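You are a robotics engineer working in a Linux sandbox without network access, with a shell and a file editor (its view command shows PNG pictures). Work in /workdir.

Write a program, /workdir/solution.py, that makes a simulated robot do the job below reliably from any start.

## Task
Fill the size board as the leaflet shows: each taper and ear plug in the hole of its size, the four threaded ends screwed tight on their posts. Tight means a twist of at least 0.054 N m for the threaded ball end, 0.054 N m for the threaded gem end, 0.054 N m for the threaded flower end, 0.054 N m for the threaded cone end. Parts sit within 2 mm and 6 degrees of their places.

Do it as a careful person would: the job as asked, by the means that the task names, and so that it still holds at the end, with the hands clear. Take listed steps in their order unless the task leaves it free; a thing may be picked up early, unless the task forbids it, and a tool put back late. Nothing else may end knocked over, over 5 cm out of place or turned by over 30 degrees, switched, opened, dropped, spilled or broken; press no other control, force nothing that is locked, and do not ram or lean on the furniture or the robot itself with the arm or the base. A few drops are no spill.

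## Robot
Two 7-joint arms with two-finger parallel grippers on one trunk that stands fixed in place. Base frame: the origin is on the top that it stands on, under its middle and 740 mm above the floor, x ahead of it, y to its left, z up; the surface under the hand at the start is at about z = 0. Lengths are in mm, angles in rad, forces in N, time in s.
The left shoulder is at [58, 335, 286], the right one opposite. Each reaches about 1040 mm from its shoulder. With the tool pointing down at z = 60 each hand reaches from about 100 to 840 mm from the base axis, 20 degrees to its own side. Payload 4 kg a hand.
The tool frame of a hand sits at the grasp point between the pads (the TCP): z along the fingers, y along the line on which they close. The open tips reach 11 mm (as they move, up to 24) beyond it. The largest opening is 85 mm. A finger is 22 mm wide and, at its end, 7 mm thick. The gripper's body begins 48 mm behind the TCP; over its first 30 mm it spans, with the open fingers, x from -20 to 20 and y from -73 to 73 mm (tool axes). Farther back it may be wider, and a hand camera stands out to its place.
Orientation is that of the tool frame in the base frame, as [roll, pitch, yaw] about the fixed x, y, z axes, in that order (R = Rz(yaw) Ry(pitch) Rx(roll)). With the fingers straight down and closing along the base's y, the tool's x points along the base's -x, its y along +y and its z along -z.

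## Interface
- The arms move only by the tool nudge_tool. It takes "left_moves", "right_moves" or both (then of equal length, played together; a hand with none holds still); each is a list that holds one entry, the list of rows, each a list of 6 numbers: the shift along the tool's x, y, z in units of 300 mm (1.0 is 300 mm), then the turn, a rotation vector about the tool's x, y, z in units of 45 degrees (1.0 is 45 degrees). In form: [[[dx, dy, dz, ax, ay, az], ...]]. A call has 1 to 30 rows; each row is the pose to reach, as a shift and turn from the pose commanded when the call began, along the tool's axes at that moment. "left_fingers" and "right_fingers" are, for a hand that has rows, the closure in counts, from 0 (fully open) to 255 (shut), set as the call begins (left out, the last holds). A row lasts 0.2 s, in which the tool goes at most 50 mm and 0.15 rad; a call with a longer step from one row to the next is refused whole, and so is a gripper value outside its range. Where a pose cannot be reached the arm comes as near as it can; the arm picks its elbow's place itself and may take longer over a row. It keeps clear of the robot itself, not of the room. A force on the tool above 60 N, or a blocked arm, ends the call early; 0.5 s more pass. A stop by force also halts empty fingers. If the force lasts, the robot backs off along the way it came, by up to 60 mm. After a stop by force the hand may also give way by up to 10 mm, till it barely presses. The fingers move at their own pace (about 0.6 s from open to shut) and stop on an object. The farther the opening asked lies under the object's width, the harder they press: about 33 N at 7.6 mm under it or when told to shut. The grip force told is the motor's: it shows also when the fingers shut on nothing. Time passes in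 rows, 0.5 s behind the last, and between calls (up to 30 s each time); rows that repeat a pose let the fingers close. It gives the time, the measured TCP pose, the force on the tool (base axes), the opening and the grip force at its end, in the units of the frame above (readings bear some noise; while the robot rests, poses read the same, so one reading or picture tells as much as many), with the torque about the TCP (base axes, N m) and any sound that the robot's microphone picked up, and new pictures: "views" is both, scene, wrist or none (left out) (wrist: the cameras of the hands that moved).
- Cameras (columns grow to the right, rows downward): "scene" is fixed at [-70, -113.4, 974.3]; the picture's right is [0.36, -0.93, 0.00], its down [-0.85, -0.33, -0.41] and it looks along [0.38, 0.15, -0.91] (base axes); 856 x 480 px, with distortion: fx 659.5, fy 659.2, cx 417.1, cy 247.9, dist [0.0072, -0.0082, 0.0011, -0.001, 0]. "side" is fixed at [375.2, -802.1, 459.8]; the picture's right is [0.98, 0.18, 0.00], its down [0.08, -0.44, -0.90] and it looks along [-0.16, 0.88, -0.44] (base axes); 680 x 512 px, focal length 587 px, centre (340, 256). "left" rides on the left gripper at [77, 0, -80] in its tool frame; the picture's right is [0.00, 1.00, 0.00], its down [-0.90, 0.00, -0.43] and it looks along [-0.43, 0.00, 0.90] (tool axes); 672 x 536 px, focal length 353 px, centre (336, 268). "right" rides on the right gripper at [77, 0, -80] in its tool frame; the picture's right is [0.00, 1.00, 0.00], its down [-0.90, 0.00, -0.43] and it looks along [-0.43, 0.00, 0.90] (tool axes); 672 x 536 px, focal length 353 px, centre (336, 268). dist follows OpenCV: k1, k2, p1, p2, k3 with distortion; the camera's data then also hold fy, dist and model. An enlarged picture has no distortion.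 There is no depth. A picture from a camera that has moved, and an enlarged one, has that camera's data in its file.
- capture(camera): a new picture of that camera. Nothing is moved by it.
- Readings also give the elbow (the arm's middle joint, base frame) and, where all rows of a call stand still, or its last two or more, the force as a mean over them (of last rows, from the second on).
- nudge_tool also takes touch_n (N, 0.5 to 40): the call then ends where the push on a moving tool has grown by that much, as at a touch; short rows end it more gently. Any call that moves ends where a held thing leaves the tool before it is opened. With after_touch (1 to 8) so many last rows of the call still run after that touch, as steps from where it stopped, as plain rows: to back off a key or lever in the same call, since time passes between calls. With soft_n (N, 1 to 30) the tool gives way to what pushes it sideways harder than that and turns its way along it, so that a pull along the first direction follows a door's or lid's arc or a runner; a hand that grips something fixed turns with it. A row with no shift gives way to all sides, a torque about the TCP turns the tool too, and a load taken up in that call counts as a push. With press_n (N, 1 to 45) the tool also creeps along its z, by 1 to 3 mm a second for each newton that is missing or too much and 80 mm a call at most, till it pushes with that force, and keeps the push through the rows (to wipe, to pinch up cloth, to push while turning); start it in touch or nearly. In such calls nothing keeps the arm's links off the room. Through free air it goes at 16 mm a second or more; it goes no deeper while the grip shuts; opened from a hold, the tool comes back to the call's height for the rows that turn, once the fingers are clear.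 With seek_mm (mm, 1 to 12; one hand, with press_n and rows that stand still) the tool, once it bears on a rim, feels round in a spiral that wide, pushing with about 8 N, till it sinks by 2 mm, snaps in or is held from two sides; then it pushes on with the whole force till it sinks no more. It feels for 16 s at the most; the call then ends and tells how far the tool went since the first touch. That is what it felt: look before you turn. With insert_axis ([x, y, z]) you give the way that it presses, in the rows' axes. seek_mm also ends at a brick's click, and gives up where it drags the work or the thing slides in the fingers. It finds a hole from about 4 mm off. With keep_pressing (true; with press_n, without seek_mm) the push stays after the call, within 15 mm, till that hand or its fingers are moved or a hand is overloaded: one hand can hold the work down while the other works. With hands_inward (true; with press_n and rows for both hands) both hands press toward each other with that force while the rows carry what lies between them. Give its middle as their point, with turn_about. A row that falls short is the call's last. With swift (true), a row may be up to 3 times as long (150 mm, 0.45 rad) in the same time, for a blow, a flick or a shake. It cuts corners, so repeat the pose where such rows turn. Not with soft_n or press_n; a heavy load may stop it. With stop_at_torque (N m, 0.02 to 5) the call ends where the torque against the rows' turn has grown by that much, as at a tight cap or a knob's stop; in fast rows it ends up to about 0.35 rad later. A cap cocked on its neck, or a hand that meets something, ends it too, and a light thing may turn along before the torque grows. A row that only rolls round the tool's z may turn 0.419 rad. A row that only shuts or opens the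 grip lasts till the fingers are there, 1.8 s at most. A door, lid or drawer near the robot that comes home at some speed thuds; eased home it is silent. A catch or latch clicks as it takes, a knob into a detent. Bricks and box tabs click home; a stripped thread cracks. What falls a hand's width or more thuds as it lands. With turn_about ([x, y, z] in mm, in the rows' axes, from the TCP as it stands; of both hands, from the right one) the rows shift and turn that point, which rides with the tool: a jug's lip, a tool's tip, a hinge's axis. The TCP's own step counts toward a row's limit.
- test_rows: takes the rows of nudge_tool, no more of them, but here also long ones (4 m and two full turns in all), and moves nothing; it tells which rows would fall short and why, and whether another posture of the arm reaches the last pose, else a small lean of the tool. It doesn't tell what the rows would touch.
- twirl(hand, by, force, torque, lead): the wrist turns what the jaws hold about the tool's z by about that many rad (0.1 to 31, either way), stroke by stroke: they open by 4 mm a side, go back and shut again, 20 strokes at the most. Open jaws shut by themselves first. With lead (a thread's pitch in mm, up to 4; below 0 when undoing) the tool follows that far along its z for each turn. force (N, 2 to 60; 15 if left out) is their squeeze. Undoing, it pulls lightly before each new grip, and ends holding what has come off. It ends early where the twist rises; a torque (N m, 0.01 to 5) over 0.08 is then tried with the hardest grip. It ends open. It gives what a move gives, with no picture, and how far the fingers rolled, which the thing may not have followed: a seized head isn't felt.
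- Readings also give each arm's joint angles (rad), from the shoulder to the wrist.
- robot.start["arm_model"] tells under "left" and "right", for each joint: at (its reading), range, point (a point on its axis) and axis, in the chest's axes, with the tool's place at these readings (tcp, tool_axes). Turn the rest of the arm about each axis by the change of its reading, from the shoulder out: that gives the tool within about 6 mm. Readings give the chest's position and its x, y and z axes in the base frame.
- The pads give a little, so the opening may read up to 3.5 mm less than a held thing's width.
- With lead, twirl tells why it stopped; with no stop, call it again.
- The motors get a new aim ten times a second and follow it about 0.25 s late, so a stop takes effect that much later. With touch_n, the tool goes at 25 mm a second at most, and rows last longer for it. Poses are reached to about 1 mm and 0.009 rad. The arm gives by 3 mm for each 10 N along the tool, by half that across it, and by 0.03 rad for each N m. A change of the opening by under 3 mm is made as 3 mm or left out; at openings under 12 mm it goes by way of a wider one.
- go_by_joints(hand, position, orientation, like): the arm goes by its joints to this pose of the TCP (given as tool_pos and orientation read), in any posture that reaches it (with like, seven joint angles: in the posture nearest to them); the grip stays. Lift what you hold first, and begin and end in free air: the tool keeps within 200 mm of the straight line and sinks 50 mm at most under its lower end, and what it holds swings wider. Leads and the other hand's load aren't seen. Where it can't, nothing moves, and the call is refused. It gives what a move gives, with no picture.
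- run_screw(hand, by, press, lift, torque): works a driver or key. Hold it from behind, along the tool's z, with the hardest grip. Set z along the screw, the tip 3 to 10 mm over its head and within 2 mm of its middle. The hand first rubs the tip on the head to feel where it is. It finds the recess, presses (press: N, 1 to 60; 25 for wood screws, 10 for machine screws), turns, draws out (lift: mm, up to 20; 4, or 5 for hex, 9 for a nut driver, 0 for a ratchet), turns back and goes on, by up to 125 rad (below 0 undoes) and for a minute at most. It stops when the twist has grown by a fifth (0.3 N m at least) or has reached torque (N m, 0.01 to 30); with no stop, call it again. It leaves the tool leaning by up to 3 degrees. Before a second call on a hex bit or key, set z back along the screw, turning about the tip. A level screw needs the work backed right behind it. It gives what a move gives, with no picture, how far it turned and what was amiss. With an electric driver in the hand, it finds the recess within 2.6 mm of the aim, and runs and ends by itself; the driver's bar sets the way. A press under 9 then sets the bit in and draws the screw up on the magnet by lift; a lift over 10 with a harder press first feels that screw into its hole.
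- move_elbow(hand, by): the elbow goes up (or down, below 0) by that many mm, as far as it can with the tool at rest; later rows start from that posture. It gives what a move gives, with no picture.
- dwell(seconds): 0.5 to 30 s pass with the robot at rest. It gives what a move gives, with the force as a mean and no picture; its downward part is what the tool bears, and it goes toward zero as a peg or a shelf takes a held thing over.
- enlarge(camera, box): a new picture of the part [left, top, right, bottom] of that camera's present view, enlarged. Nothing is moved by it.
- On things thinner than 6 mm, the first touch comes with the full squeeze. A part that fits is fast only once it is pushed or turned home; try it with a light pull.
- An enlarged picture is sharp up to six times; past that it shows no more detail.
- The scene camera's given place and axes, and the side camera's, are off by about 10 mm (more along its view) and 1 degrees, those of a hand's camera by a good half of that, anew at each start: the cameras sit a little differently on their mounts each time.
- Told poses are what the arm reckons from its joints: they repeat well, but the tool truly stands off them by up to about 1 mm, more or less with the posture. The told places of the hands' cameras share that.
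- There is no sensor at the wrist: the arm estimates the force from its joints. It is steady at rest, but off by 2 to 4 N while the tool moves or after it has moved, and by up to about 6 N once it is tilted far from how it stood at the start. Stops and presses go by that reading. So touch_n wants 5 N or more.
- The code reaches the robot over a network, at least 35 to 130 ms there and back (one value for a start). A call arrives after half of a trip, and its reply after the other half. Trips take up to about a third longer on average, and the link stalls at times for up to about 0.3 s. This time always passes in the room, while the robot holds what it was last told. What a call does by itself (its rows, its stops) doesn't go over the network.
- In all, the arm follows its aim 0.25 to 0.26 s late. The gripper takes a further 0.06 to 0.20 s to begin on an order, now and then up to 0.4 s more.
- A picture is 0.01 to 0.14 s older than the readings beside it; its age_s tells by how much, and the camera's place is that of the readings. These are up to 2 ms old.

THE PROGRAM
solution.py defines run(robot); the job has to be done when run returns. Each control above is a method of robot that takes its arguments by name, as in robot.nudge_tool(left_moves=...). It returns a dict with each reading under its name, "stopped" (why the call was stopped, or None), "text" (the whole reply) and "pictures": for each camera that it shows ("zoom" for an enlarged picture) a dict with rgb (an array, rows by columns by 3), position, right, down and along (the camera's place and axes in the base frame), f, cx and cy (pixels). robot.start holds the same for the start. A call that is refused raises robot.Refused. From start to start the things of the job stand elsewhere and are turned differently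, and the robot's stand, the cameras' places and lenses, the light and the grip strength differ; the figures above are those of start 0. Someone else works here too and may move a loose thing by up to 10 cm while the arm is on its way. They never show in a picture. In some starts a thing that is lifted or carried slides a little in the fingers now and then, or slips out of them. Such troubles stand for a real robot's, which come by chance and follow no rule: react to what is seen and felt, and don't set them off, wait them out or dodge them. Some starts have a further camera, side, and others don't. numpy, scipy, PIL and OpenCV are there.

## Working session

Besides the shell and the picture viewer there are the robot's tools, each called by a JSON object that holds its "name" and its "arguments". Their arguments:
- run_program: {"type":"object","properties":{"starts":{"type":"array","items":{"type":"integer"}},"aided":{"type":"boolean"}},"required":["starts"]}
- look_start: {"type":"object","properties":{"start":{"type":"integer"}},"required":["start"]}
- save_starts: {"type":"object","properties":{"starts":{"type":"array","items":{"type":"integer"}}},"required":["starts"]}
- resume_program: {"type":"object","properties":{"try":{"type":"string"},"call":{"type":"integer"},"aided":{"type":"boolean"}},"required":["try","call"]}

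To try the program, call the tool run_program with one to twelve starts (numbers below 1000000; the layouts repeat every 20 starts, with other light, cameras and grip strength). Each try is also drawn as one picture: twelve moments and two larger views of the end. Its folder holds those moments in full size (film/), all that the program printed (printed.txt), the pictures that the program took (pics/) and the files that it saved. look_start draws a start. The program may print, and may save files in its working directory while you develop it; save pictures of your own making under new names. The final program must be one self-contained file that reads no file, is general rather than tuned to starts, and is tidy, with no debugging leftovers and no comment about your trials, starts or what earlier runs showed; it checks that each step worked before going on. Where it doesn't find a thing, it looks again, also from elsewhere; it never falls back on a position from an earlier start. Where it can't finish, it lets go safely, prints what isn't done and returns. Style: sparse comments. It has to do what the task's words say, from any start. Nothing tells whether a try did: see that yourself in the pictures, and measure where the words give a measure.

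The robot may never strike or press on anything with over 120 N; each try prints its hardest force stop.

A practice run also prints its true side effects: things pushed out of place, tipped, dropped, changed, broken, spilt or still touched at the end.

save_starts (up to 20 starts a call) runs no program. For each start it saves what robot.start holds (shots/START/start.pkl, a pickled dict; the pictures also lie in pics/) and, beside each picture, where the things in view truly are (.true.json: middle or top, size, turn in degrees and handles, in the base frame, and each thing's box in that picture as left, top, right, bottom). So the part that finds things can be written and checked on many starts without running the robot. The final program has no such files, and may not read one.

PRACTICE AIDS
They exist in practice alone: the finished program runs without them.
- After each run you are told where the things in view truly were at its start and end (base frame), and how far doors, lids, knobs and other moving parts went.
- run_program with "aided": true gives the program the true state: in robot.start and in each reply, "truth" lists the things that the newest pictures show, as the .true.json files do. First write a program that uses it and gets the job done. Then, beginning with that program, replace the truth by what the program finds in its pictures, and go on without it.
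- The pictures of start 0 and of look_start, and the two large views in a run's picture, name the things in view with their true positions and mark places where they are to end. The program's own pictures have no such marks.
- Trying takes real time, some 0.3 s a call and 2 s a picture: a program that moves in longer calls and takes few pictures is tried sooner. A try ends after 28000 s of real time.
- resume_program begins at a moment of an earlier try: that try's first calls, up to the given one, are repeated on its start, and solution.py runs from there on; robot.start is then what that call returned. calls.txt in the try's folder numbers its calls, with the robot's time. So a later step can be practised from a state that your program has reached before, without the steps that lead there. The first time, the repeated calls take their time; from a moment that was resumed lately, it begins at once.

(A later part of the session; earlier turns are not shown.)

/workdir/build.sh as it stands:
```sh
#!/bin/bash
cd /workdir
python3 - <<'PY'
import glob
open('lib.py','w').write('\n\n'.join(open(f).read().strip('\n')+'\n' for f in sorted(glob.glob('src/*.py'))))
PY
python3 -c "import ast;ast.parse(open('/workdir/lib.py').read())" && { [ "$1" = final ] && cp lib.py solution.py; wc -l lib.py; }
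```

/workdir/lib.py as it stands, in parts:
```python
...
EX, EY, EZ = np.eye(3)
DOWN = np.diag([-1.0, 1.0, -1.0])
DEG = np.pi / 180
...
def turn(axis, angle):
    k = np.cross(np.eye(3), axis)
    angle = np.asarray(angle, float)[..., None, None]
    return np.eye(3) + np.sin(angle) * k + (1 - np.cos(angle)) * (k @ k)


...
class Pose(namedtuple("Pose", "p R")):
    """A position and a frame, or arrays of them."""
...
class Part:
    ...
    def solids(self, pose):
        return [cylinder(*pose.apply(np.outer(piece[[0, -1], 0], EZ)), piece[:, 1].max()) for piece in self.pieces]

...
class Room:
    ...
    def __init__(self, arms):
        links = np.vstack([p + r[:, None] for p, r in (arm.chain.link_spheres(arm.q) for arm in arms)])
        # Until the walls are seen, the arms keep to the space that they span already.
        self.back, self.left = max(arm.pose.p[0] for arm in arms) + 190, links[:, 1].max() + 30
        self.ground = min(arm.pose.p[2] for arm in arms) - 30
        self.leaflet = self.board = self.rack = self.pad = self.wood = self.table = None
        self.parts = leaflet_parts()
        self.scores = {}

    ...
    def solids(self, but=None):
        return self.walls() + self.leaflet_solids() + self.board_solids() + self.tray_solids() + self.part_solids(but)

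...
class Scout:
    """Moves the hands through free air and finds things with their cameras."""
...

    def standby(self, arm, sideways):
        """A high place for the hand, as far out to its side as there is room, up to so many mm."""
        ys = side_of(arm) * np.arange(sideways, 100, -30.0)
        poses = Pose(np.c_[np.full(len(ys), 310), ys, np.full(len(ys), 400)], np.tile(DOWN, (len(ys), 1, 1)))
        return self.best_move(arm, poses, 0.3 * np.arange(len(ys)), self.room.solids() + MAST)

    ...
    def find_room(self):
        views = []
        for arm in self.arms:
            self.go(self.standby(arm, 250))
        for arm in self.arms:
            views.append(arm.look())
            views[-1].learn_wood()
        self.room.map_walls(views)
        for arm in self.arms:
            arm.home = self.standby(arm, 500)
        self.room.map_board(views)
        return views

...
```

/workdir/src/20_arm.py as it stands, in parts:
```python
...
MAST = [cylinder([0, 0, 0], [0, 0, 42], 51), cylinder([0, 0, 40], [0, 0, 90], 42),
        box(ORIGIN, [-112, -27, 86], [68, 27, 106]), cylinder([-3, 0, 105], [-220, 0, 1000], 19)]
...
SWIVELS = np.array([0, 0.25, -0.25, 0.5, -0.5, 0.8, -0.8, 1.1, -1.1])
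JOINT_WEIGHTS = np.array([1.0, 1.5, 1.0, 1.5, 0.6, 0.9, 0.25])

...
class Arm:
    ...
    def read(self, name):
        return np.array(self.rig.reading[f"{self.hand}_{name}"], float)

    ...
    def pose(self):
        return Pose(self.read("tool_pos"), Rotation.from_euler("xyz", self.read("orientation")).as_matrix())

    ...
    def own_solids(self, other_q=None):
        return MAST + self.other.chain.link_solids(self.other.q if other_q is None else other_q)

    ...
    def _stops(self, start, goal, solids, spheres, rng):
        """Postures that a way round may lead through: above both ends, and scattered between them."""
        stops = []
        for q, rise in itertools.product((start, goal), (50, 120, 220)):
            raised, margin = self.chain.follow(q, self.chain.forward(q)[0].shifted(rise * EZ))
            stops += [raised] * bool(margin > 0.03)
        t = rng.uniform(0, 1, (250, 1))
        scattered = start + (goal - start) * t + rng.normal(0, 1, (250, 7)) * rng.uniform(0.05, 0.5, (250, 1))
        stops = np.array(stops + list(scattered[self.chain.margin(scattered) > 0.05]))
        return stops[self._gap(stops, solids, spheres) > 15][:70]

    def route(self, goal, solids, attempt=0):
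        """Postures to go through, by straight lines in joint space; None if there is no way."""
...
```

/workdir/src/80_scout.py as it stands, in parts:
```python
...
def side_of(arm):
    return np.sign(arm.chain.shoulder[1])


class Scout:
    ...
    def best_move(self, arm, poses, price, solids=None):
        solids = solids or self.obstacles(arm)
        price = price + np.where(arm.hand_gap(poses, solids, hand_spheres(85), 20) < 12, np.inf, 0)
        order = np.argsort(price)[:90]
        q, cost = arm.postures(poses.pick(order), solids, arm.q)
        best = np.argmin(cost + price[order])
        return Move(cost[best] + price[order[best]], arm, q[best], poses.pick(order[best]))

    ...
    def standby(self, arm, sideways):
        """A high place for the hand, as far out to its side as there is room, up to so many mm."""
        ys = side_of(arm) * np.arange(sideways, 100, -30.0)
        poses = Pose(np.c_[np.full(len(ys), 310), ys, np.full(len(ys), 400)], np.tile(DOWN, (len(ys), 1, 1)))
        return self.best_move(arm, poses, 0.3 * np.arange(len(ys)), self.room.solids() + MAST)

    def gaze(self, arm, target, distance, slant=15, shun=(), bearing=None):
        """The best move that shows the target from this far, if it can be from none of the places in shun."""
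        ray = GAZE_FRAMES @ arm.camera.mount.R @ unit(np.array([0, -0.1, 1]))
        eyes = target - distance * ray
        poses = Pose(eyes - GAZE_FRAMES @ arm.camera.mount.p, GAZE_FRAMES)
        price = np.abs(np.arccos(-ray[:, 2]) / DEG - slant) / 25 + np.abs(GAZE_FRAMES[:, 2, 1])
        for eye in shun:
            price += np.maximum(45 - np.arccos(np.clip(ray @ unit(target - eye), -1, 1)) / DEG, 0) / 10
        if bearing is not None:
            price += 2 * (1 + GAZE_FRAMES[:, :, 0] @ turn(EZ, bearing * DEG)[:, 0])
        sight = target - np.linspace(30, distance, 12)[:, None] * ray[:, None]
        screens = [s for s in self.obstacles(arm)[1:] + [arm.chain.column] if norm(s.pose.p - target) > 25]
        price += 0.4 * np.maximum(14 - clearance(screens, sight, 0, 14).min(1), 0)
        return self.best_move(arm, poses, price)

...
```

{"name": "run_program", "arguments": {"starts": [6], "aided": true}}

```text
start 6: the program ran to its end; ended at 0 s after 0 calls; force stops 0; side effects: none; picture: runs/009_start6/film.png
truly, at the start (base frame, mm): stretching taper middle [251.0, 157.0, 37.0], turned -107.0 degrees; stone ear plug middle [119.0, -266.0, 10.0], turned 158.0 degrees; stretching taper middle [303.0, 164.0, 38.0], turned -107.0 degrees; stone ear plug middle [124.0, -200.0, 10.0], turned 103.0 degrees; stretching taper middle [237.0, 114.0, 40.0], turned -107.0 degrees; stone ear plug middle [30.0, -412.0, 10.0], turned 2.0 degrees; stretching taper middle [276.0, 78.0, 41.0], turned -107.0 degrees; stone ear plug middle [416.0, -465.0, 10.0], turned -69.0 degrees; stretching taper middle [175.0, 32.0, 39.0], turned 2.0 degrees; stone ear plug middle [389.0, 51.0, 10.0], turned 110.0 degrees; threaded ball end middle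 [307.0, -475.0, 7.0], turned 57.0 degrees; threaded gem end middle [181.0, -375.0, 8.0], turned -58.0 degrees; threaded flower end middle [503.0, -397.0, 7.0], turned 180.0 degrees; threaded cone end middle [109.0, -497.0, 6.0], turned -56.0 degrees; suede tassel middle [649.0, 200.0, 305.0], turned -86.0 degrees; suede tassel middle [649.0, 290.0, 305.0], turned -91.0 degrees
truly, at the end (base frame, mm): stretching taper middle [251.0, 157.0, 37.0], turned -107.0 degrees; stone ear plug middle [119.0, -266.0, 10.0], turned 158.0 degrees; stretching taper middle [303.0, 164.0, 38.0], turned -107.0 degrees; stone ear plug middle [124.0, -200.0, 10.0], turned 103.0 degrees; stretching taper middle [237.0, 114.0, 40.0], turned -107.0 degrees; stone ear plug middle [30.0, -412.0, 10.0], turned 2.0 degrees; stretching taper middle [276.0, 78.0, 41.0], turned -107.0 degrees; stone ear plug middle [416.0, -465.0, 10.0], turned -69.0 degrees; stretching taper middle [175.0, 32.0, 39.0], turned 2.0 degrees; stone ear plug middle [389.0, 51.0, 10.0], turned 110.0 degrees; threaded ball end middle [307.0, -475.0, 7.0], turned 57.0 degrees; threaded gem end middle [181.0, -375.0, 8.0], turned -58.0 degrees; threaded flower end middle [503.0, -397.0, 7.0], turned 180.0 degrees; threaded cone end middle [109.0, -497.0, 6.0], turned -56.0 degrees; suede tassel middle [649.0, 200.0, 305.0], turned -86.0 degrees; suede tassel middle [649.0, 290.0, 305.0], turned -91.0 degrees
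FAILED the left arm found no way
time 2 0.0
```

```bash
cd /workdir; python3 - <<'E'
s=open('/workdir/src/55_room.py').read()
s=s.replace("self.back, self.left = max(arm.pose.p[0] for arm in arms) + 190, links[:, 1].max() + 30","self.back = max(arm.pose.p[0] for arm in arms) + 190\n        self.left = max(links[:, 1].max() + 30, arms[0].chain.shoulder[1] + 130)")
open('/workdir/src/55_room.py','w').write(s)
s=open('/workdir/src/80_scout.py').read()
s=s.replace("def standby(self, arm, sideways):","def standby(self, arm, sideways, keen):").replace("0.3 * np.arange(len(ys))","keen * np.arange(len(ys))").replace("self.standby(arm, 250)","self.standby(arm, 250, 0.1)").replace("self.standby(arm, 500)","self.standby(arm, 500, 0.3)")
open('/workdir/src/80_scout.py','w').write(s)
s=open('/workdir/src/20_arm.py').read()
s=s.replace("        stops = []\n","        stops = [self.home.q] if self.home else []\n")
open('/workdir/src/20_arm.py','w').write(s)
E
./build.sh; cat > tmp/t.py <<'E'
import sys,pickle,time; sys.path.insert(0,'/workdir')
from lib import *
np.set_printoptions(precision=2,suppress=True,linewidth=150)
class Rb:
    def __init__(s,st): s.start=st
for k in range(20):
  s=Scout(Rb(pickle.load(open(f'shots/{k}/start.pkl','rb')))); o=[]
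  for a in s.arms:
    m=s.standby(a,250,0.1); r=a.route(m.q,s.room.solids()+a.own_solids())
    o+=[np.abs(m.q-a.q).max().round(1),m.pose.p[1],r and len(r)]
  print(k,*o,end=' | ')
E
python3 tmp/t.py
```

```text
960 lib.py
0 1.0 220.0 1 0.4 -130.0 1 | 1 0.7 160.0 1 5.4 -220.0 1 | 2 0.3 160.0 1 5.2 -250.0 1 | 3 0.7 160.0 1 0.4 -130.0 1 | 4 0.8 160.0 1 5.2 -220.0 1 | 5 0.3 130.0 1 0.8 -220.0 1 | 6 0.6 160.0 1 0.5 -160.0 1 | 7 0.3 130.0 1 0.3 -220.0 1 | 8 0.5 250.0 1 0.5 -220.0 1 | 9 0.7 160.0 1 0.7 -220.0 1 | 10 0.6 160.0 1 0.7 -220.0 1 | 11 0.4 160.0 1 0.5 -250.0 1 | 12 0.7 160.0 1 0.4 -130.0 1 | 13 0.8 250.0 1 0.3 -220.0 1 | 14 0.5 160.0 1 0.6 -160.0 1 | 15 5.4 220.0 1 0.6 -220.0 1 | 16 0.5 250.0 1 0.6 -220.0 1 | 17 0.8 160.0 1 5.2 -220.0 1 | 18 5.4 220.0 1 0.5 -220.0 1 | 19 0.5 160.0 1 0.4 -130.0 1 | 
```

{"name": "run_program", "arguments": {"starts": [6], "aided": true}}

```text
start 6: the program ran to its end; ended at 267 s after 127 calls; force stops 0; side effects: none; picture: runs/010_start6/film.png
truly, at the start (base frame, mm): stretching taper middle [251.0, 157.0, 37.0], turned -107.0 degrees; stone ear plug middle [119.0, -266.0, 10.0], turned 158.0 degrees; stretching taper middle [303.0, 164.0, 38.0], turned -107.0 degrees; stone ear plug middle [124.0, -200.0, 10.0], turned 103.0 degrees; stretching taper middle [237.0, 114.0, 40.0], turned -107.0 degrees; stone ear plug middle [30.0, -412.0, 10.0], turned 2.0 degrees; stretching taper middle [276.0, 78.0, 41.0], turned -107.0 degrees; stone ear plug middle [416.0, -465.0, 10.0], turned -69.0 degrees; stretching taper middle [175.0, 32.0, 39.0], turned 2.0 degrees; stone ear plug middle [389.0, 51.0, 10.0], turned 110.0 degrees; threaded ball end middle [307.0, -475.0, 7.0], turned 57.0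 degrees; threaded gem end middle [181.0, -375.0, 8.0], turned -58.0 degrees; threaded flower end middle [503.0, -397.0, 7.0], turned 180.0 degrees; threaded cone end middle [109.0, -497.0, 6.0], turned -56.0 degrees; suede tassel middle [649.0, 200.0, 305.0], turned -86.0 degrees; suede tassel middle [649.0, 290.0, 305.0], turned -91.0 degrees
truly, at the end (base frame, mm): stretching taper middle [251.0, 157.0, 37.0], turned -107.0 degrees; stone ear plug middle [119.0, -266.0, 10.0], turned 158.0 degrees; stretching taper middle [303.0, 164.0, 38.0], turned -107.0 degrees; stone ear plug middle [124.0, -200.0, 10.0], turned 103.0 degrees; stretching taper middle [237.0, 114.0, 40.0], turned -107.0 degrees; stone ear plug middle [30.0, -412.0, 10.0], turned 2.0 degrees; stretching taper middle [276.0, 78.0, 41.0], turned -107.0 degrees; stone ear plug middle [416.0, -465.0, 10.0], turned -69.0 degrees; stretching taper middle [175.0, 32.0, 39.0], turned 2.0 degrees; stone ear plug middle [389.0, 51.0, 10.0], turned 110.0 degrees; threaded ball end middle [307.0, -475.0, 7.0], turned 57.0 degrees; threaded gem end middle [181.0, -375.0, 8.0], turned -58.0 degrees; threaded flower end middle [503.0, -397.0, 7.0], turned 180.0 degrees; threaded cone end middle [109.0, -497.0, 6.0], turned -56.0 degrees; felt jewellery pad middle [290.0, -365.0, 5.0], turned -90.0 degrees; suede tassel middle [649.0, 380.0, 305.0], turned -96.0 degrees
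walls 700.0 467.5 [np.float64(350.0), np.float64(-500.0)] {'leaflet': 0.85, 'board': 0.83}
calibration 0.73
walls 705.0 467.5 {'leaflet': 0.87, 'board': 0.83, 'pad': 0.88, 'rack': 0.74}
time 101 266.4
```

```bash
cd /workdir; python3 - <<'E'
s=open('/workdir/src/80_scout.py').read()
a=s.index("        ys = side_of(arm) * np.arange"); b=s.index("    def gaze")
s=s[:a]+'''        y, yaw = (a.ravel() for a in np.meshgrid(np.arange(sideways, 150, -30.0), (0, 25 * DEG, -25 * DEG)))
        poses = Pose(side_of(arm) * np.outer(y, EY) + [310, 0, 400], turn(EZ, yaw) @ DOWN)
        return self.best_move(arm, poses, keen * (sideways - y) / 30 + 0.4 * np.abs(yaw), self.room.solids() + MAST)

'''+s[b:]
open('/workdir/src/80_scout.py','w').write(s)
s=open('/workdir/src/20_arm.py').read()
s=s.replace("[1.0, 1.5, 1.0, 1.5, 0.6, 0.9, 0.25]","[1.0, 1.5, 1.0, 1.5, 0.6, 0.9, 0.35]")
open('/workdir/src/20_arm.py','w').write(s)
E
./build.sh; python3 tmp/t.py; sed -i "s/print('walls',room.back,room.left,\[a.home.*$/pass/" solution.py
```

```text
960 lib.py
0 0.5 250.0 1 0.4 -160.0 1 | 1 0.7 250.0 1 5.4 -220.0 1 | 2 0.3 160.0 1 5.2 -250.0 1 | 3 0.7 250.0 1 0.7 -250.0 1 | 4 0.8 160.0 1 5.2 -220.0 1 | 5 0.7 250.0 1 0.5 -250.0 1 | 6 0.6 160.0 1 0.5 -160.0 1 | 7 0.6 250.0 1 0.3 -220.0 1 | 8 0.5 250.0 1 0.5 -220.0 1 | 9 0.7 250.0 1 0.7 -220.0 1 | 10 0.7 250.0 1 0.7 -220.0 1 | 11 0.4 160.0 1 0.5 -250.0 1 | 12 0.7 250.0 1 0.8 -250.0 1 | 13 0.8 250.0 1 0.3 -220.0 1 | 14 0.5 160.0 1 0.6 -160.0 1 | 15 5.4 220.0 1 0.6 -220.0 1 | 16 0.5 250.0 1 0.6 -220.0 1 | 17 0.8 160.0 1 5.2 -220.0 1 | 18 5.4 220.0 1 0.5 -220.0 1 | 19 0.5 160.0 1 0.7 -250.0 1 | 
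```

{"name": "run_program", "arguments": {"starts": [0,1,2,3,4,5,7,8,13,14], "aided": true}}

```text
start 0: the program ran to its end; ended at 259 s after 128 calls; force stops 0; side effects: none; picture: runs/011_start0/film.png
truly, at the start (base frame, mm): stretching taper middle [259.0, 260.0, 37.0], turned -101.0 degrees; stone ear plug middle [155.0, -213.0, 19.0], turned -93.0 degrees; stretching taper middle [311.0, 273.0, 38.0], turned -101.0 degrees; stone ear plug middle [416.0, -243.0, 10.0], turned 41.0 degrees; stretching taper middle [251.0, 216.0, 40.0], turned -101.0 degrees; stone ear plug middle [95.0, -123.0, 10.0], turned 100.0 degrees; stretching taper middle [293.0, 185.0, 41.0], turned -101.0 degrees; stone ear plug middle [94.0, 23.0, 10.0], turned -87.0 degrees; stretching taper middle [306.0, 375.0, 39.0], turned -107.0 degrees; stone ear plug middle [360.0, -39.0, 10.0], turned -171.0 degrees; threaded ball end middle [266.0, -377.0, 7.0], turned -106.0 degrees; threaded gem end middle [133.0, -35.0, 8.0], turned -20.0 degrees; threaded flower end middle [229.0, -252.0, 16.0], turned 164.0 degrees; threaded cone end middle [367.0, 23.0, 6.0], turned 89.0 degrees; pompom keyring middle [599.0, -310.0, 309.0], turned -94.0 degrees; pompom keyring middle [599.0, -400.0, 309.0], turned -89.0 degrees
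truly, at the end (base frame, mm): stretching taper middle [259.0, 260.0, 37.0], turned -101.0 degrees; stone ear plug middle [155.0, -213.0, 19.0], turned -93.0 degrees; stretching taper middle [311.0, 273.0, 38.0], turned -101.0 degrees; stone ear plug middle [416.0, -243.0, 10.0], turned 41.0 degrees; stretching taper middle [251.0, 216.0, 40.0], turned -101.0 degrees; stone ear plug middle [95.0, -123.0, 10.0], turned 100.0 degrees; stretching taper middle [293.0, 185.0, 41.0], turned -101.0 degrees; stone ear plug middle [94.0, 23.0, 10.0], turned -87.0 degrees; stretching taper middle [306.0, 375.0, 39.0], turned -107.0 degrees; stone ear plug middle [360.0, -39.0, 10.0], turned -171.0 degrees; threaded ball end middle [266.0, -377.0, 7.0], turned -106.0 degrees; threaded gem end middle [133.0, -35.0, 8.0], turned -20.0 degrees; threaded flower end middle [229.0, -252.0, 16.0], turned 164.0 degrees; threaded cone end middle [367.0, 23.0, 6.0], turned 89.0 degrees; felt jewellery pad middle [231.0, -244.0, 5.0], turned -97.0 degrees; pompom keyring middle [599.0, -310.0, 309.0], turned -94.0 degrees
calibration 0.77
walls 652.5 615.0 {'leaflet': 0.81, 'board': 0.94, 'pad': 0.73, 'rack': 0.69}
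time 124 258.5

start 1: the program ran to its end; ended at 278 s after 132 calls; force stops 0; side effects: none; picture: runs/011_start1/film.png
truly, at the start (base frame, mm): stretching taper middle [371.0, 211.0, 37.0], turned -91.0 degrees; stone ear plug middle [198.0, -276.0, 7.0], turned -90.0 degrees; stretching taper middle [420.0, 232.0, 38.0], turned -91.0 degrees; stone ear plug middle [162.0, -300.0, 10.0], turned 168.0 degrees; stretching taper middle [370.0, 166.0, 40.0], turned -91.0 degrees; stone ear plug middle [131.0, -248.0, 10.0], turned -43.0 degrees; stretching taper middle [417.0, 142.0, 41.0], turned -91.0 degrees; stone ear plug middle [163.0, -171.0, 10.0], turned -82.0 degrees; stretching taper middle [230.0, 241.0, 39.0], turned -7.0 degrees; stone ear plug middle [180.0, -55.0, 10.0], turned -57.0 degrees; threaded ball end middle [395.0, -305.0, 7.0], turned 30.0 degrees; threaded gem end middle [410.0, -236.0, 8.0], turned 102.0 degrees; threaded flower end middle [145.0, -134.0, 7.0], turned -171.0 degrees; threaded cone end middle [360.0, -465.0, 6.0], turned 176.0 degrees; pompom keyring middle [649.0, -410.0, 309.0], turned -94.0 degrees; pompom keyring middle [649.0, -590.0, 309.0], turned -84.0 degrees
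truly, at the end (base frame, mm): stone ear plug middle [198.0, -276.0, 7.0], turned -90.0 degrees; stretching taper middle [420.0, 232.0, 38.0], turned -91.0 degrees; stone ear plug middle [162.0, -300.0, 10.0], turned 168.0 degrees; stretching taper middle [370.0, 166.0, 40.0], turned -91.0 degrees; stone ear plug middle [131.0, -248.0, 10.0], turned -43.0 degrees; stretching taper middle [417.0, 142.0, 41.0], turned -91.0 degrees; stone ear plug middle [163.0, -171.0, 10.0], turned -82.0 degrees; stretching taper middle [230.0, 241.0, 39.0], turned -7.0 degrees; stone ear plug middle [180.0, -55.0, 10.0], turned -57.0 degrees; threaded ball end middle [395.0, -305.0, 7.0], turned 30.0 degrees; threaded gem end middle [410.0, -236.0, 8.0], turned 102.0 degrees; threaded flower end middle [145.0, -134.0, 7.0], turned -171.0 degrees; threaded cone end middle [360.0, -465.0, 6.0], turned 176.0 degrees; felt jewellery pad middle [290.0, -315.0, 5.0], turned -90.0 degrees; pompom keyring middle [649.0, -500.0, 309.0], turned -89.0 degrees; pompom keyring middle [649.0, -410.0, 309.0], turned -94.0 degrees
calibration 0.71
walls 702.5 517.5 {'leaflet': 0.93, 'board': 0.94, 'pad': 0.87, 'rack': 0.75}
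time 123 277.4

start 2: the program ran to its end; ended at 266 s after 128 calls; force stops 0; side effects: none; picture: runs/011_start2/film.png
truly, at the start (base frame, mm): stretching taper middle [306.0, 239.0, 37.0], turned -96.0 degrees; stone ear plug middle [314.0, -290.0, 19.0], turned 115.0 degrees; stretching taper middle [357.0, 256.0, 38.0], turned -96.0 degrees; stone ear plug middle [343.0, -436.0, 10.0], turned -16.0 degrees; stretching taper middle [301.0, 195.0, 40.0], turned -96.0 degrees; stone ear plug middle [140.0, -297.0, 10.0], turned 107.0 degrees; stretching taper middle [347.0, 167.0, 41.0], turned -96.0 degrees; stone ear plug middle [134.0, -139.0, 10.0], turned 46.0 degrees; stretching taper middle [204.0, 149.0, 39.0], turned 60.0 degrees; stone ear plug middle [314.0, -238.0, 19.0], turned -35.0 degrees; threaded ball end middle [145.0, -350.0, 7.0], turned -66.0 degrees; threaded gem end middle [194.0, -53.0, 8.0], turned -165.0 degrees; threaded flower end middle [152.0, -94.0, 7.0], turned -11.0 degrees; threaded cone end middle [411.0, 89.0, 6.0], turned 165.0 degrees; pompom keyring middle [649.0, -450.0, 309.0], turned -89.0 degrees; pompom keyring middle [649.0, -360.0, 309.0], turned -94.0 degrees
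truly, at the end (base frame, mm): stretching taper middle [306.0, 239.0, 37.0], turned -96.0 degrees; stone ear plug middle [314.0, -290.0, 19.0], turned 115.0 degrees; stretching taper middle [357.0, 256.0, 38.0], turned -96.0 degrees; stone ear plug middle [343.0, -436.0, 10.0], turned -16.0 degrees; stretching taper middle [301.0, 195.0, 40.0], turned -96.0 degrees; stone ear plug middle [140.0, -297.0, 10.0], turned 107.0 degrees; stretching taper middle [347.0, 167.0, 41.0], turned -96.0 degrees; stone ear plug middle [134.0, -139.0, 10.0], turned 46.0 degrees; stretching taper middle [204.0, 149.0, 39.0], turned 60.0 degrees; stone ear plug middle [314.0, -238.0, 19.0], turned -35.0 degrees; threaded ball end middle [145.0, -350.0, 7.0], turned -66.0 degrees; threaded gem end middle [194.0, -53.0, 8.0], turned -165.0 degrees; threaded flower end middle [152.0, -94.0, 7.0], turned -11.0 degrees; threaded cone end middle [411.0, 89.0, 6.0], turned 165.0 degrees; felt jewellery pad middle [296.0, -245.0, 5.0], turned -95.0 degrees; pompom keyring middle [649.0, -450.0, 309.0], turned -89.0 degrees
calibration 0.63
walls 702.5 567.5 {'leaflet': 0.9, 'board': 0.84, 'pad': 0.84, 'rack': 0.73}
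time 122 265.9

start 3: the program ran to its end; ended at 263 s after 131 calls; force stops 0; side effects: none; picture: runs/011_start3/film.png
truly, at the start (base frame, mm): stretching taper middle [343.0, 241.0, 37.0], turned -116.0 degrees; stone ear plug middle [257.0, -423.0, 10.0], turned 91.0 degrees; stretching taper middle [396.0, 240.0, 38.0], turned -116.0 degrees; stone ear plug middle [419.0, 38.0, 10.0], turned 10.0 degrees; stretching taper middle [323.0, 201.0, 40.0], turned -116.0 degrees; stone ear plug middle [423.0, -163.0, 10.0], turned -12.0 degrees; stretching taper middle [357.0, 159.0, 41.0], turned -116.0 degrees; stone ear plug middle [301.0, -384.0, 10.0], turned -84.0 degrees; stretching taper middle [72.0, 47.0, 39.0], turned -27.0 degrees; stone ear plug middle [455.0, -332.0, 10.0], turned 35.0 degrees; threaded ball end middle [400.0, -286.0, 7.0], turned 121.0 degrees; threaded gem end middle [147.0, -10.0, 8.0], turned 85.0 degrees; threaded flower end middle [421.0, -75.0, 7.0], turned 124.0 degrees; threaded cone end middle [191.0, -379.0, 6.0], turned 84.0 degrees; pompom keyring middle [649.0, -360.0, 309.0], turned -94.0 degrees; suede tassel middle [649.0, 300.0, 305.0], turned -86.0 degrees
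truly, at the end (base frame, mm): stretching taper middle [343.0, 241.0, 37.0], turned -116.0 degrees; stone ear plug middle [257.0, -423.0, 10.0], turned 91.0 degrees; stretching taper middle [396.0, 240.0, 38.0], turned -116.0 degrees; stone ear plug middle [419.0, 38.0, 10.0], turned 10.0 degrees; stretching taper middle [323.0, 201.0, 40.0], turned -116.0 degrees; stone ear plug middle [423.0, -163.0, 10.0], turned -12.0 degrees; stretching taper middle [357.0, 159.0, 41.0], turned -116.0 degrees; stone ear plug middle [301.0, -384.0, 10.0], turned -84.0 degrees; stretching taper middle [72.0, 47.0, 39.0], turned -27.0 degrees; stone ear plug middle [455.0, -332.0, 10.0], turned 35.0 degrees; threaded ball end middle [400.0, -286.0, 7.0], turned 121.0 degrees; threaded gem end middle [147.0, -10.0, 8.0], turned 85.0 degrees; threaded flower end middle [421.0, -75.0, 7.0], turned 124.0 degrees; threaded cone end middle [191.0, -379.0, 6.0], turned 84.0 degrees; felt jewellery pad middle [290.0, -265.0, 5.0], turned -90.0 degrees; suede tassel middle [649.0, 480.0, 305.0], turned -96.0 degrees
calibration 0.65
walls 702.5 567.5 {'leaflet': 0.87, 'board': 0.94, 'pad': 0.86, 'rack': 0.73}
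time 122 262.6

start 4: the program ran to its end; ended at 296 s after 126 calls; force stops 0; side effects: none; picture: runs/011_start4/film.png
truly, at the start (base frame, mm): stretching taper middle [220.0, 150.0, 37.0], turned -80.0 degrees; stone ear plug middle [242.0, -478.0, 10.0], turned -53.0 degrees; stretching taper middle [263.0, 181.0, 38.0], turned -80.0 degrees; stone ear plug middle [381.0, -361.0, 10.0], turned -97.0 degrees; stretching taper middle [228.0, 106.0, 40.0], turned -80.0 degrees; stone ear plug middle [116.0, -149.0, 10.0], turned -56.0 degrees; stretching taper middle [279.0, 92.0, 41.0], turned -80.0 degrees; stone ear plug middle [63.0, -137.0, 10.0], turned 55.0 degrees; stretching taper middle [190.0, 2.0, 39.0], turned 10.0 degrees; stone ear plug middle [275.0, -254.0, 19.0], turned -103.0 degrees; threaded ball end middle [388.0, -258.0, 7.0], turned 1.0 degrees; threaded gem end middle [433.0, -166.0, 8.0], turned 102.0 degrees; threaded flower end middle [422.0, -319.0, 7.0], turned -1.0 degrees; threaded cone end middle [318.0, -474.0, 6.0], turned -95.0 degrees; pompom keyring middle [649.0, -500.0, 309.0], turned -89.0 degrees; pompom keyring middle [649.0, -410.0, 309.0], turned -94.0 degrees
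truly, at the end (base frame, mm): stretching taper middle [220.0, 150.0, 37.0], turned -80.0 degrees; stone ear plug middle [242.0, -478.0, 10.0], turned -53.0 degrees; stretching taper middle [263.0, 181.0, 38.0], turned -80.0 degrees; stone ear plug middle [381.0, -361.0, 10.0], turned -97.0 degrees; stretching taper middle [228.0, 106.0, 40.0], turned -80.0 degrees; stone ear plug middle [116.0, -149.0, 10.0], turned -56.0 degrees; stretching taper middle [279.0, 92.0, 41.0], turned -80.0 degrees; stone ear plug middle [63.0, -137.0, 10.0], turned 55.0 degrees; stretching taper middle [190.0, 2.0, 39.0], turned 10.0 degrees; stone ear plug middle [275.0, -254.0, 19.0], turned -103.0 degrees; threaded ball end middle [388.0, -258.0, 7.0], turned 1.0 degrees; threaded gem end middle [433.0, -166.0, 8.0], turned 102.0 degrees; threaded flower end middle [422.0, -319.0, 7.0], turned -1.0 degrees; threaded cone end middle [318.0, -474.0, 6.0], turned -95.0 degrees; felt jewellery pad middle [265.0, -313.0, 5.0], turned -86.0 degrees; suede tassel middle [649.0, 430.0, 305.0], turned -96.0 degrees
calibration 0.58
walls 707.5 517.5 {'leaflet': 0.89, 'board': 0.83, 'pad': 0.86, 'rack': 0.78}
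time 126 296.1

start 5: the program ran to its end; ended at 248 s after 130 calls; force stops 0; side effects: none; picture: runs/011_start5/film.png
truly, at the start (base frame, mm): stretching taper middle [216.0, 345.0, 37.0], turned -53.0 degrees; stone ear plug middle [105.0, -22.0, 10.0], turned 92.0 degrees; stretching taper middle [241.0, 391.0, 38.0], turned -53.0 degrees; stone ear plug middle [410.0, -297.0, 10.0], turned 18.0 degrees; stretching taper middle [243.0, 309.0, 40.0], turned -53.0 degrees; stone ear plug middle [175.0, 55.0, 10.0], turned 33.0 degrees; stretching taper middle [295.0, 319.0, 41.0], turned -53.0 degrees; stone ear plug middle [421.0, -244.0, 10.0], turned -5.0 degrees; stretching taper middle [386.0, 303.0, 39.0], turned 70.0 degrees; stone ear plug middle [119.0, 71.0, 10.0], turned 137.0 degrees; threaded ball end middle [141.0, -127.0, 7.0], turned 33.0 degrees; threaded gem end middle [349.0, -251.0, 17.0], turned -132.0 degrees; threaded flower end middle [274.0, -360.0, 7.0], turned 55.0 degrees; threaded cone end middle [254.0, -113.0, 16.0], turned 4.0 degrees; suede tassel middle [649.0, 400.0, 305.0], turned -86.0 degrees; pompom keyring middle [649.0, -260.0, 309.0], turned -94.0 degrees
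truly, at the end (base frame, mm): stretching taper middle [216.0, 345.0, 37.0], turned -53.0 degrees; stone ear plug middle [105.0, -22.0, 10.0], turned 92.0 degrees; stretching taper middle [241.0, 391.0, 38.0], turned -53.0 degrees; stone ear plug middle [410.0, -297.0, 10.0], turned 18.0 degrees; stretching taper middle [243.0, 309.0, 40.0], turned -53.0 degrees; stone ear plug middle [175.0, 55.0, 10.0], turned 33.0 degrees; stretching taper middle [295.0, 319.0, 41.0], turned -53.0 degrees; stone ear plug middle [421.0, -244.0, 10.0], turned -5.0 degrees; stretching taper middle [386.0, 303.0, 39.0], turned 70.0 degrees; stone ear plug middle [119.0, 71.0, 10.0], turned 137.0 degrees; threaded ball end middle [141.0, -127.0, 7.0], turned 33.0 degrees; threaded gem end middle [349.0, -251.0, 17.0], turned -132.0 degrees; threaded flower end middle [274.0, -360.0, 7.0], turned 55.0 degrees; threaded cone end middle [254.0, -113.0, 16.0], turned 4.0 degrees; felt jewellery pad middle [302.0, -175.0, 5.0], turned -94.0 degrees; suede tassel middle [649.0, 490.0, 305.0], turned -91.0 degrees
calibration 0.71
walls 705.0 670.0 {'leaflet': 0.92, 'board': 0.84, 'pad': 0.81, 'rack': 0.75}
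time 120 247.4

start 7: the program ran to its end; ended at 245 s after 132 calls; force stops 0; side effects: none; picture: runs/011_start7/film.png
truly, at the start (base frame, mm): stretching taper middle [201.0, 367.0, 37.0], turned -112.0 degrees; stone ear plug middle [80.0, -35.0, 10.0], turned -165.0 degrees; stretching taper middle [254.0, 370.0, 38.0], turned -112.0 degrees; stone ear plug middle [361.0, -230.0, 10.0], turned -105.0 degrees; stretching taper middle [184.0, 325.0, 40.0], turned -112.0 degrees; stone ear plug middle [166.0, -278.0, 10.0], turned 65.0 degrees; stretching taper middle [220.0, 286.0, 41.0], turned -112.0 degrees; stone ear plug middle [222.0, -292.0, 10.0], turned -145.0 degrees; stretching taper middle [322.0, 307.0, 39.0], turned -23.0 degrees; stone ear plug middle [390.0, -171.0, 10.0], turned -110.0 degrees; threaded ball end middle [299.0, -219.0, 16.0], turned 13.0 degrees; threaded gem end middle [115.0, 70.0, 8.0], turned -29.0 degrees; threaded flower end middle [34.0, -97.0, 7.0], turned 0.0 degrees; threaded cone end middle [108.0, -187.0, 6.0], turned -174.0 degrees; suede tassel middle [599.0, 400.0, 305.0], turned -86.0 degrees; suede tassel middle [599.0, 490.0, 305.0], turned -91.0 degrees
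truly, at the end (base frame, mm): stone ear plug middle [80.0, -35.0, 10.0], turned -165.0 degrees; stretching taper middle [254.0, 370.0, 38.0], turned -112.0 degrees; stone ear plug middle [361.0, -230.0, 10.0], turned -105.0 degrees; stretching taper middle [184.0, 325.0, 40.0], turned -112.0 degrees; stone ear plug middle [166.0, -278.0, 10.0], turned 65.0 degrees; stretching taper middle [220.0, 286.0, 41.0], turned -112.0 degrees; stone ear plug middle [222.0, -292.0, 10.0], turned -145.0 degrees; stretching taper middle [322.0, 307.0, 39.0], turned -23.0 degrees; stone ear plug middle [390.0, -171.0, 10.0], turned -110.0 degrees; threaded ball end middle [299.0, -219.0, 16.0], turned 13.0 degrees; threaded gem end middle [115.0, 70.0, 8.0], turned -29.0 degrees; threaded flower end middle [34.0, -97.0, 7.0], turned 0.0 degrees; threaded cone end middle [108.0, -187.0, 6.0], turned -174.0 degrees; felt jewellery pad middle [224.0, -160.0, 5.0], turned -88.0 degrees; suede tassel middle [599.0, 490.0, 305.0], turned -91.0 degrees; suede tassel middle [599.0, 580.0, 305.0], turned -96.0 degrees
calibration 0.66
walls 655.0 667.5 {'leaflet': 0.94, 'board': 0.96, 'pad': 0.82, 'rack': 0.72}
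time 117 244.9

start 8: the program ran to its end; ended at 274 s after 127 calls; force stops 0; side effects: none; picture: runs/011_start8/film.png
truly, at the start (base frame, mm): stretching taper middle [198.0, 324.0, 37.0], turned -104.0 degrees; stone ear plug middle [133.0, -40.0, 10.0], turned 147.0 degrees; stretching taper middle [250.0, 334.0, 38.0], turned -104.0 degrees; stone ear plug middle [142.0, -325.0, 10.0], turned 3.0 degrees; stretching taper middle [187.0, 280.0, 40.0], turned -104.0 degrees; stone ear plug middle [44.0, -171.0, 10.0], turned 120.0 degrees; stretching taper middle [228.0, 247.0, 41.0], turned -104.0 degrees; stone ear plug middle [400.0, -152.0, 19.0], turned 95.0 degrees; stretching taper middle [321.0, 437.0, 39.0], turned 144.0 degrees; stone ear plug middle [147.0, 101.0, 10.0], turned -180.0 degrees; threaded ball end middle [346.0, -76.0, 7.0], turned 18.0 degrees; threaded gem end middle [130.0, 64.0, 8.0], turned -34.0 degrees; threaded flower end middle [420.0, -73.0, 7.0], turned 109.0 degrees; threaded cone end middle [263.0, -88.0, 6.0], turned -70.0 degrees; leaflet middle [561.0, 25.0, 133.0], turned -92.0 degrees; suede tassel middle [649.0, 400.0, 305.0], turned -86.0 degrees
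truly, at the end (base frame, mm): stretching taper middle [198.0, 324.0, 37.0], turned -104.0 degrees; stone ear plug middle [133.0, -40.0, 10.0], turned 147.0 degrees; stretching taper middle [250.0, 334.0, 38.0], turned -104.0 degrees; stone ear plug middle [142.0, -325.0, 10.0], turned 3.0 degrees; stretching taper middle [187.0, 280.0, 40.0], turned -104.0 degrees; stone ear plug middle [44.0, -171.0, 10.0], turned 120.0 degrees; stretching taper middle [228.0, 247.0, 41.0], turned -104.0 degrees; stone ear plug middle [400.0, -152.0, 19.0], turned 95.0 degrees; stretching taper middle [321.0, 437.0, 39.0], turned 144.0 degrees; stone ear plug middle [147.0, 101.0, 10.0], turned -180.0 degrees; threaded ball end middle [346.0, -76.0, 7.0], turned 18.0 degrees; threaded gem end middle [130.0, 64.0, 8.0], turned -34.0 degrees; threaded flower end middle [420.0, -73.0, 7.0], turned 109.0 degrees; threaded cone end middle [263.0, -88.0, 6.0], turned -70.0 degrees; felt jewellery pad middle [346.0, -203.0, 5.0], turned -87.0 degrees; suede tassel middle [649.0, 580.0, 305.0], turned -96.0 degrees
calibration 0.62
walls 705.0 665.0 {'leaflet': 0.93, 'board': 0.78, 'pad': 0.85, 'rack': 0.77}
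time 119 273.2

start 13: the program ran to its end; ended at 274 s after 127 calls; force stops 0; side effects: none; picture: runs/011_start13/film.png
truly, at the start (base frame, mm): stretching taper middle [238.0, 335.0, 37.0], turned -92.0 degrees; stone ear plug middle [77.0, 29.0, 10.0], turned -119.0 degrees; stretching taper middle [286.0, 356.0, 38.0], turned -92.0 degrees; stone ear plug middle [407.0, -152.0, 10.0], turned -78.0 degrees; stretching taper middle [236.0, 290.0, 40.0], turned -92.0 degrees; stone ear plug middle [198.0, -58.0, 10.0], turned -159.0 degrees; stretching taper middle [284.0, 266.0, 41.0], turned -92.0 degrees; stone ear plug middle [122.0, 36.0, 10.0], turned -170.0 degrees; stretching taper middle [417.0, -13.0, 39.0], turned -6.0 degrees; stone ear plug middle [357.0, -239.0, 19.0], turned -37.0 degrees; threaded ball end middle [157.0, -120.0, 7.0], turned 37.0 degrees; threaded gem end middle [181.0, -206.0, 8.0], turned -21.0 degrees; threaded flower end middle [189.0, 37.0, 7.0], turned 124.0 degrees; threaded cone end middle [175.0, -13.0, 6.0], turned 43.0 degrees; suede tassel middle [649.0, 400.0, 305.0], turned -86.0 degrees; suede tassel middle [649.0, 490.0, 305.0], turned -91.0 degrees
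truly, at the end (base frame, mm): stretching taper middle [238.0, 335.0, 37.0], turned -92.0 degrees; stone ear plug middle [77.0, 29.0, 10.0], turned -119.0 degrees; stretching taper middle [286.0, 356.0, 38.0], turned -92.0 degrees; stone ear plug middle [407.0, -152.0, 10.0], turned -78.0 degrees; stretching taper middle [236.0, 290.0, 40.0], turned -92.0 degrees; stone ear plug middle [198.0, -58.0, 10.0], turned -159.0 degrees; stretching taper middle [284.0, 266.0, 41.0], turned -92.0 degrees; stone ear plug middle [122.0, 36.0, 10.0], turned -170.0 degrees; stretching taper middle [417.0, -13.0, 39.0], turned -6.0 degrees; stone ear plug middle [357.0, -239.0, 19.0], turned -37.0 degrees; threaded ball end middle [157.0, -120.0, 7.0], turned 37.0 degrees; threaded gem end middle [181.0, -206.0, 8.0], turned -21.0 degrees; threaded flower end middle [189.0, 37.0, 7.0], turned 124.0 degrees; threaded cone end middle [175.0, -13.0, 6.0], turned 43.0 degrees; felt jewellery pad middle [290.0, -165.0, 5.0], turned -90.0 degrees; pompom keyring middle [649.0, -260.0, 309.0], turned -94.0 degrees
calibration 0.72
walls 702.5 667.5 {'leaflet': 0.92, 'board': 0.85, 'pad': 0.83, 'rack': 0.76}
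time 122 274.1

start 14: the program ran to its end; ended at 263 s after 126 calls; force stops 0; side effects: none; picture: runs/011_start14/film.png
truly, at the start (base frame, mm): stretching taper middle [268.0, 238.0, 37.0], turned -92.0 degrees; stone ear plug middle [229.0, -328.0, 19.0], turned 90.0 degrees; stretching taper middle [317.0, 259.0, 38.0], turned -92.0 degrees; stone ear plug middle [198.0, -235.0, 8.0], turned -90.0 degrees; stretching taper middle [267.0, 193.0, 40.0], turned -92.0 degrees; stone ear plug middle [432.0, -70.0, 10.0], turned -24.0 degrees; stretching taper middle [314.0, 170.0, 41.0], turned -92.0 degrees; stone ear plug middle [303.0, -392.0, 10.0], turned 105.0 degrees; stretching taper middle [146.0, 14.0, 39.0], turned -165.0 degrees; stone ear plug middle [48.0, -168.0, 10.0], turned 153.0 degrees; threaded ball end middle [135.0, -147.0, 7.0], turned 176.0 degrees; threaded gem end middle [201.0, -186.0, 7.0], turned -74.0 degrees; threaded flower end middle [243.0, -252.0, 16.0], turned -64.0 degrees; threaded cone end middle [139.0, -335.0, 6.0], turned 131.0 degrees; pompom keyring middle [649.0, -360.0, 309.0], turned -94.0 degrees; leaflet middle [567.0, -68.0, 133.0], turned -88.0 degrees
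truly, at the end (base frame, mm): stretching taper middle [268.0, 238.0, 37.0], turned -92.0 degrees; stone ear plug middle [229.0, -328.0, 19.0], turned 90.0 degrees; stretching taper middle [317.0, 259.0, 38.0], turned -92.0 degrees; stone ear plug middle [198.0, -235.0, 8.0], turned -90.0 degrees; stretching taper middle [267.0, 193.0, 40.0], turned -92.0 degrees; stone ear plug middle [432.0, -70.0, 10.0], turned -24.0 degrees; stretching taper middle [314.0, 170.0, 41.0], turned -92.0 degrees; stone ear plug middle [303.0, -392.0, 10.0], turned 105.0 degrees; stretching taper middle [146.0, 14.0, 39.0], turned -165.0 degrees; stone ear plug middle [48.0, -168.0, 10.0], turned 153.0 degrees; threaded ball end middle [135.0, -147.0, 7.0], turned 176.0 degrees; threaded gem end middle [201.0, -186.0, 7.0], turned -74.0 degrees; threaded flower end middle [243.0, -252.0, 16.0], turned -64.0 degrees; threaded cone end middle [139.0, -335.0, 6.0], turned 131.0 degrees; felt jewellery pad middle [290.0, -265.0, 5.0], turned -90.0 degrees; size board middle [305.0, -30.0, 14.0], turned -90.0 degrees
calibration 0.53
walls 690.0 567.5 {'leaflet': 0.87, 'board': 0.82, 'pad': 0.82, 'rack': 0.69}
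time 118 263.2
```

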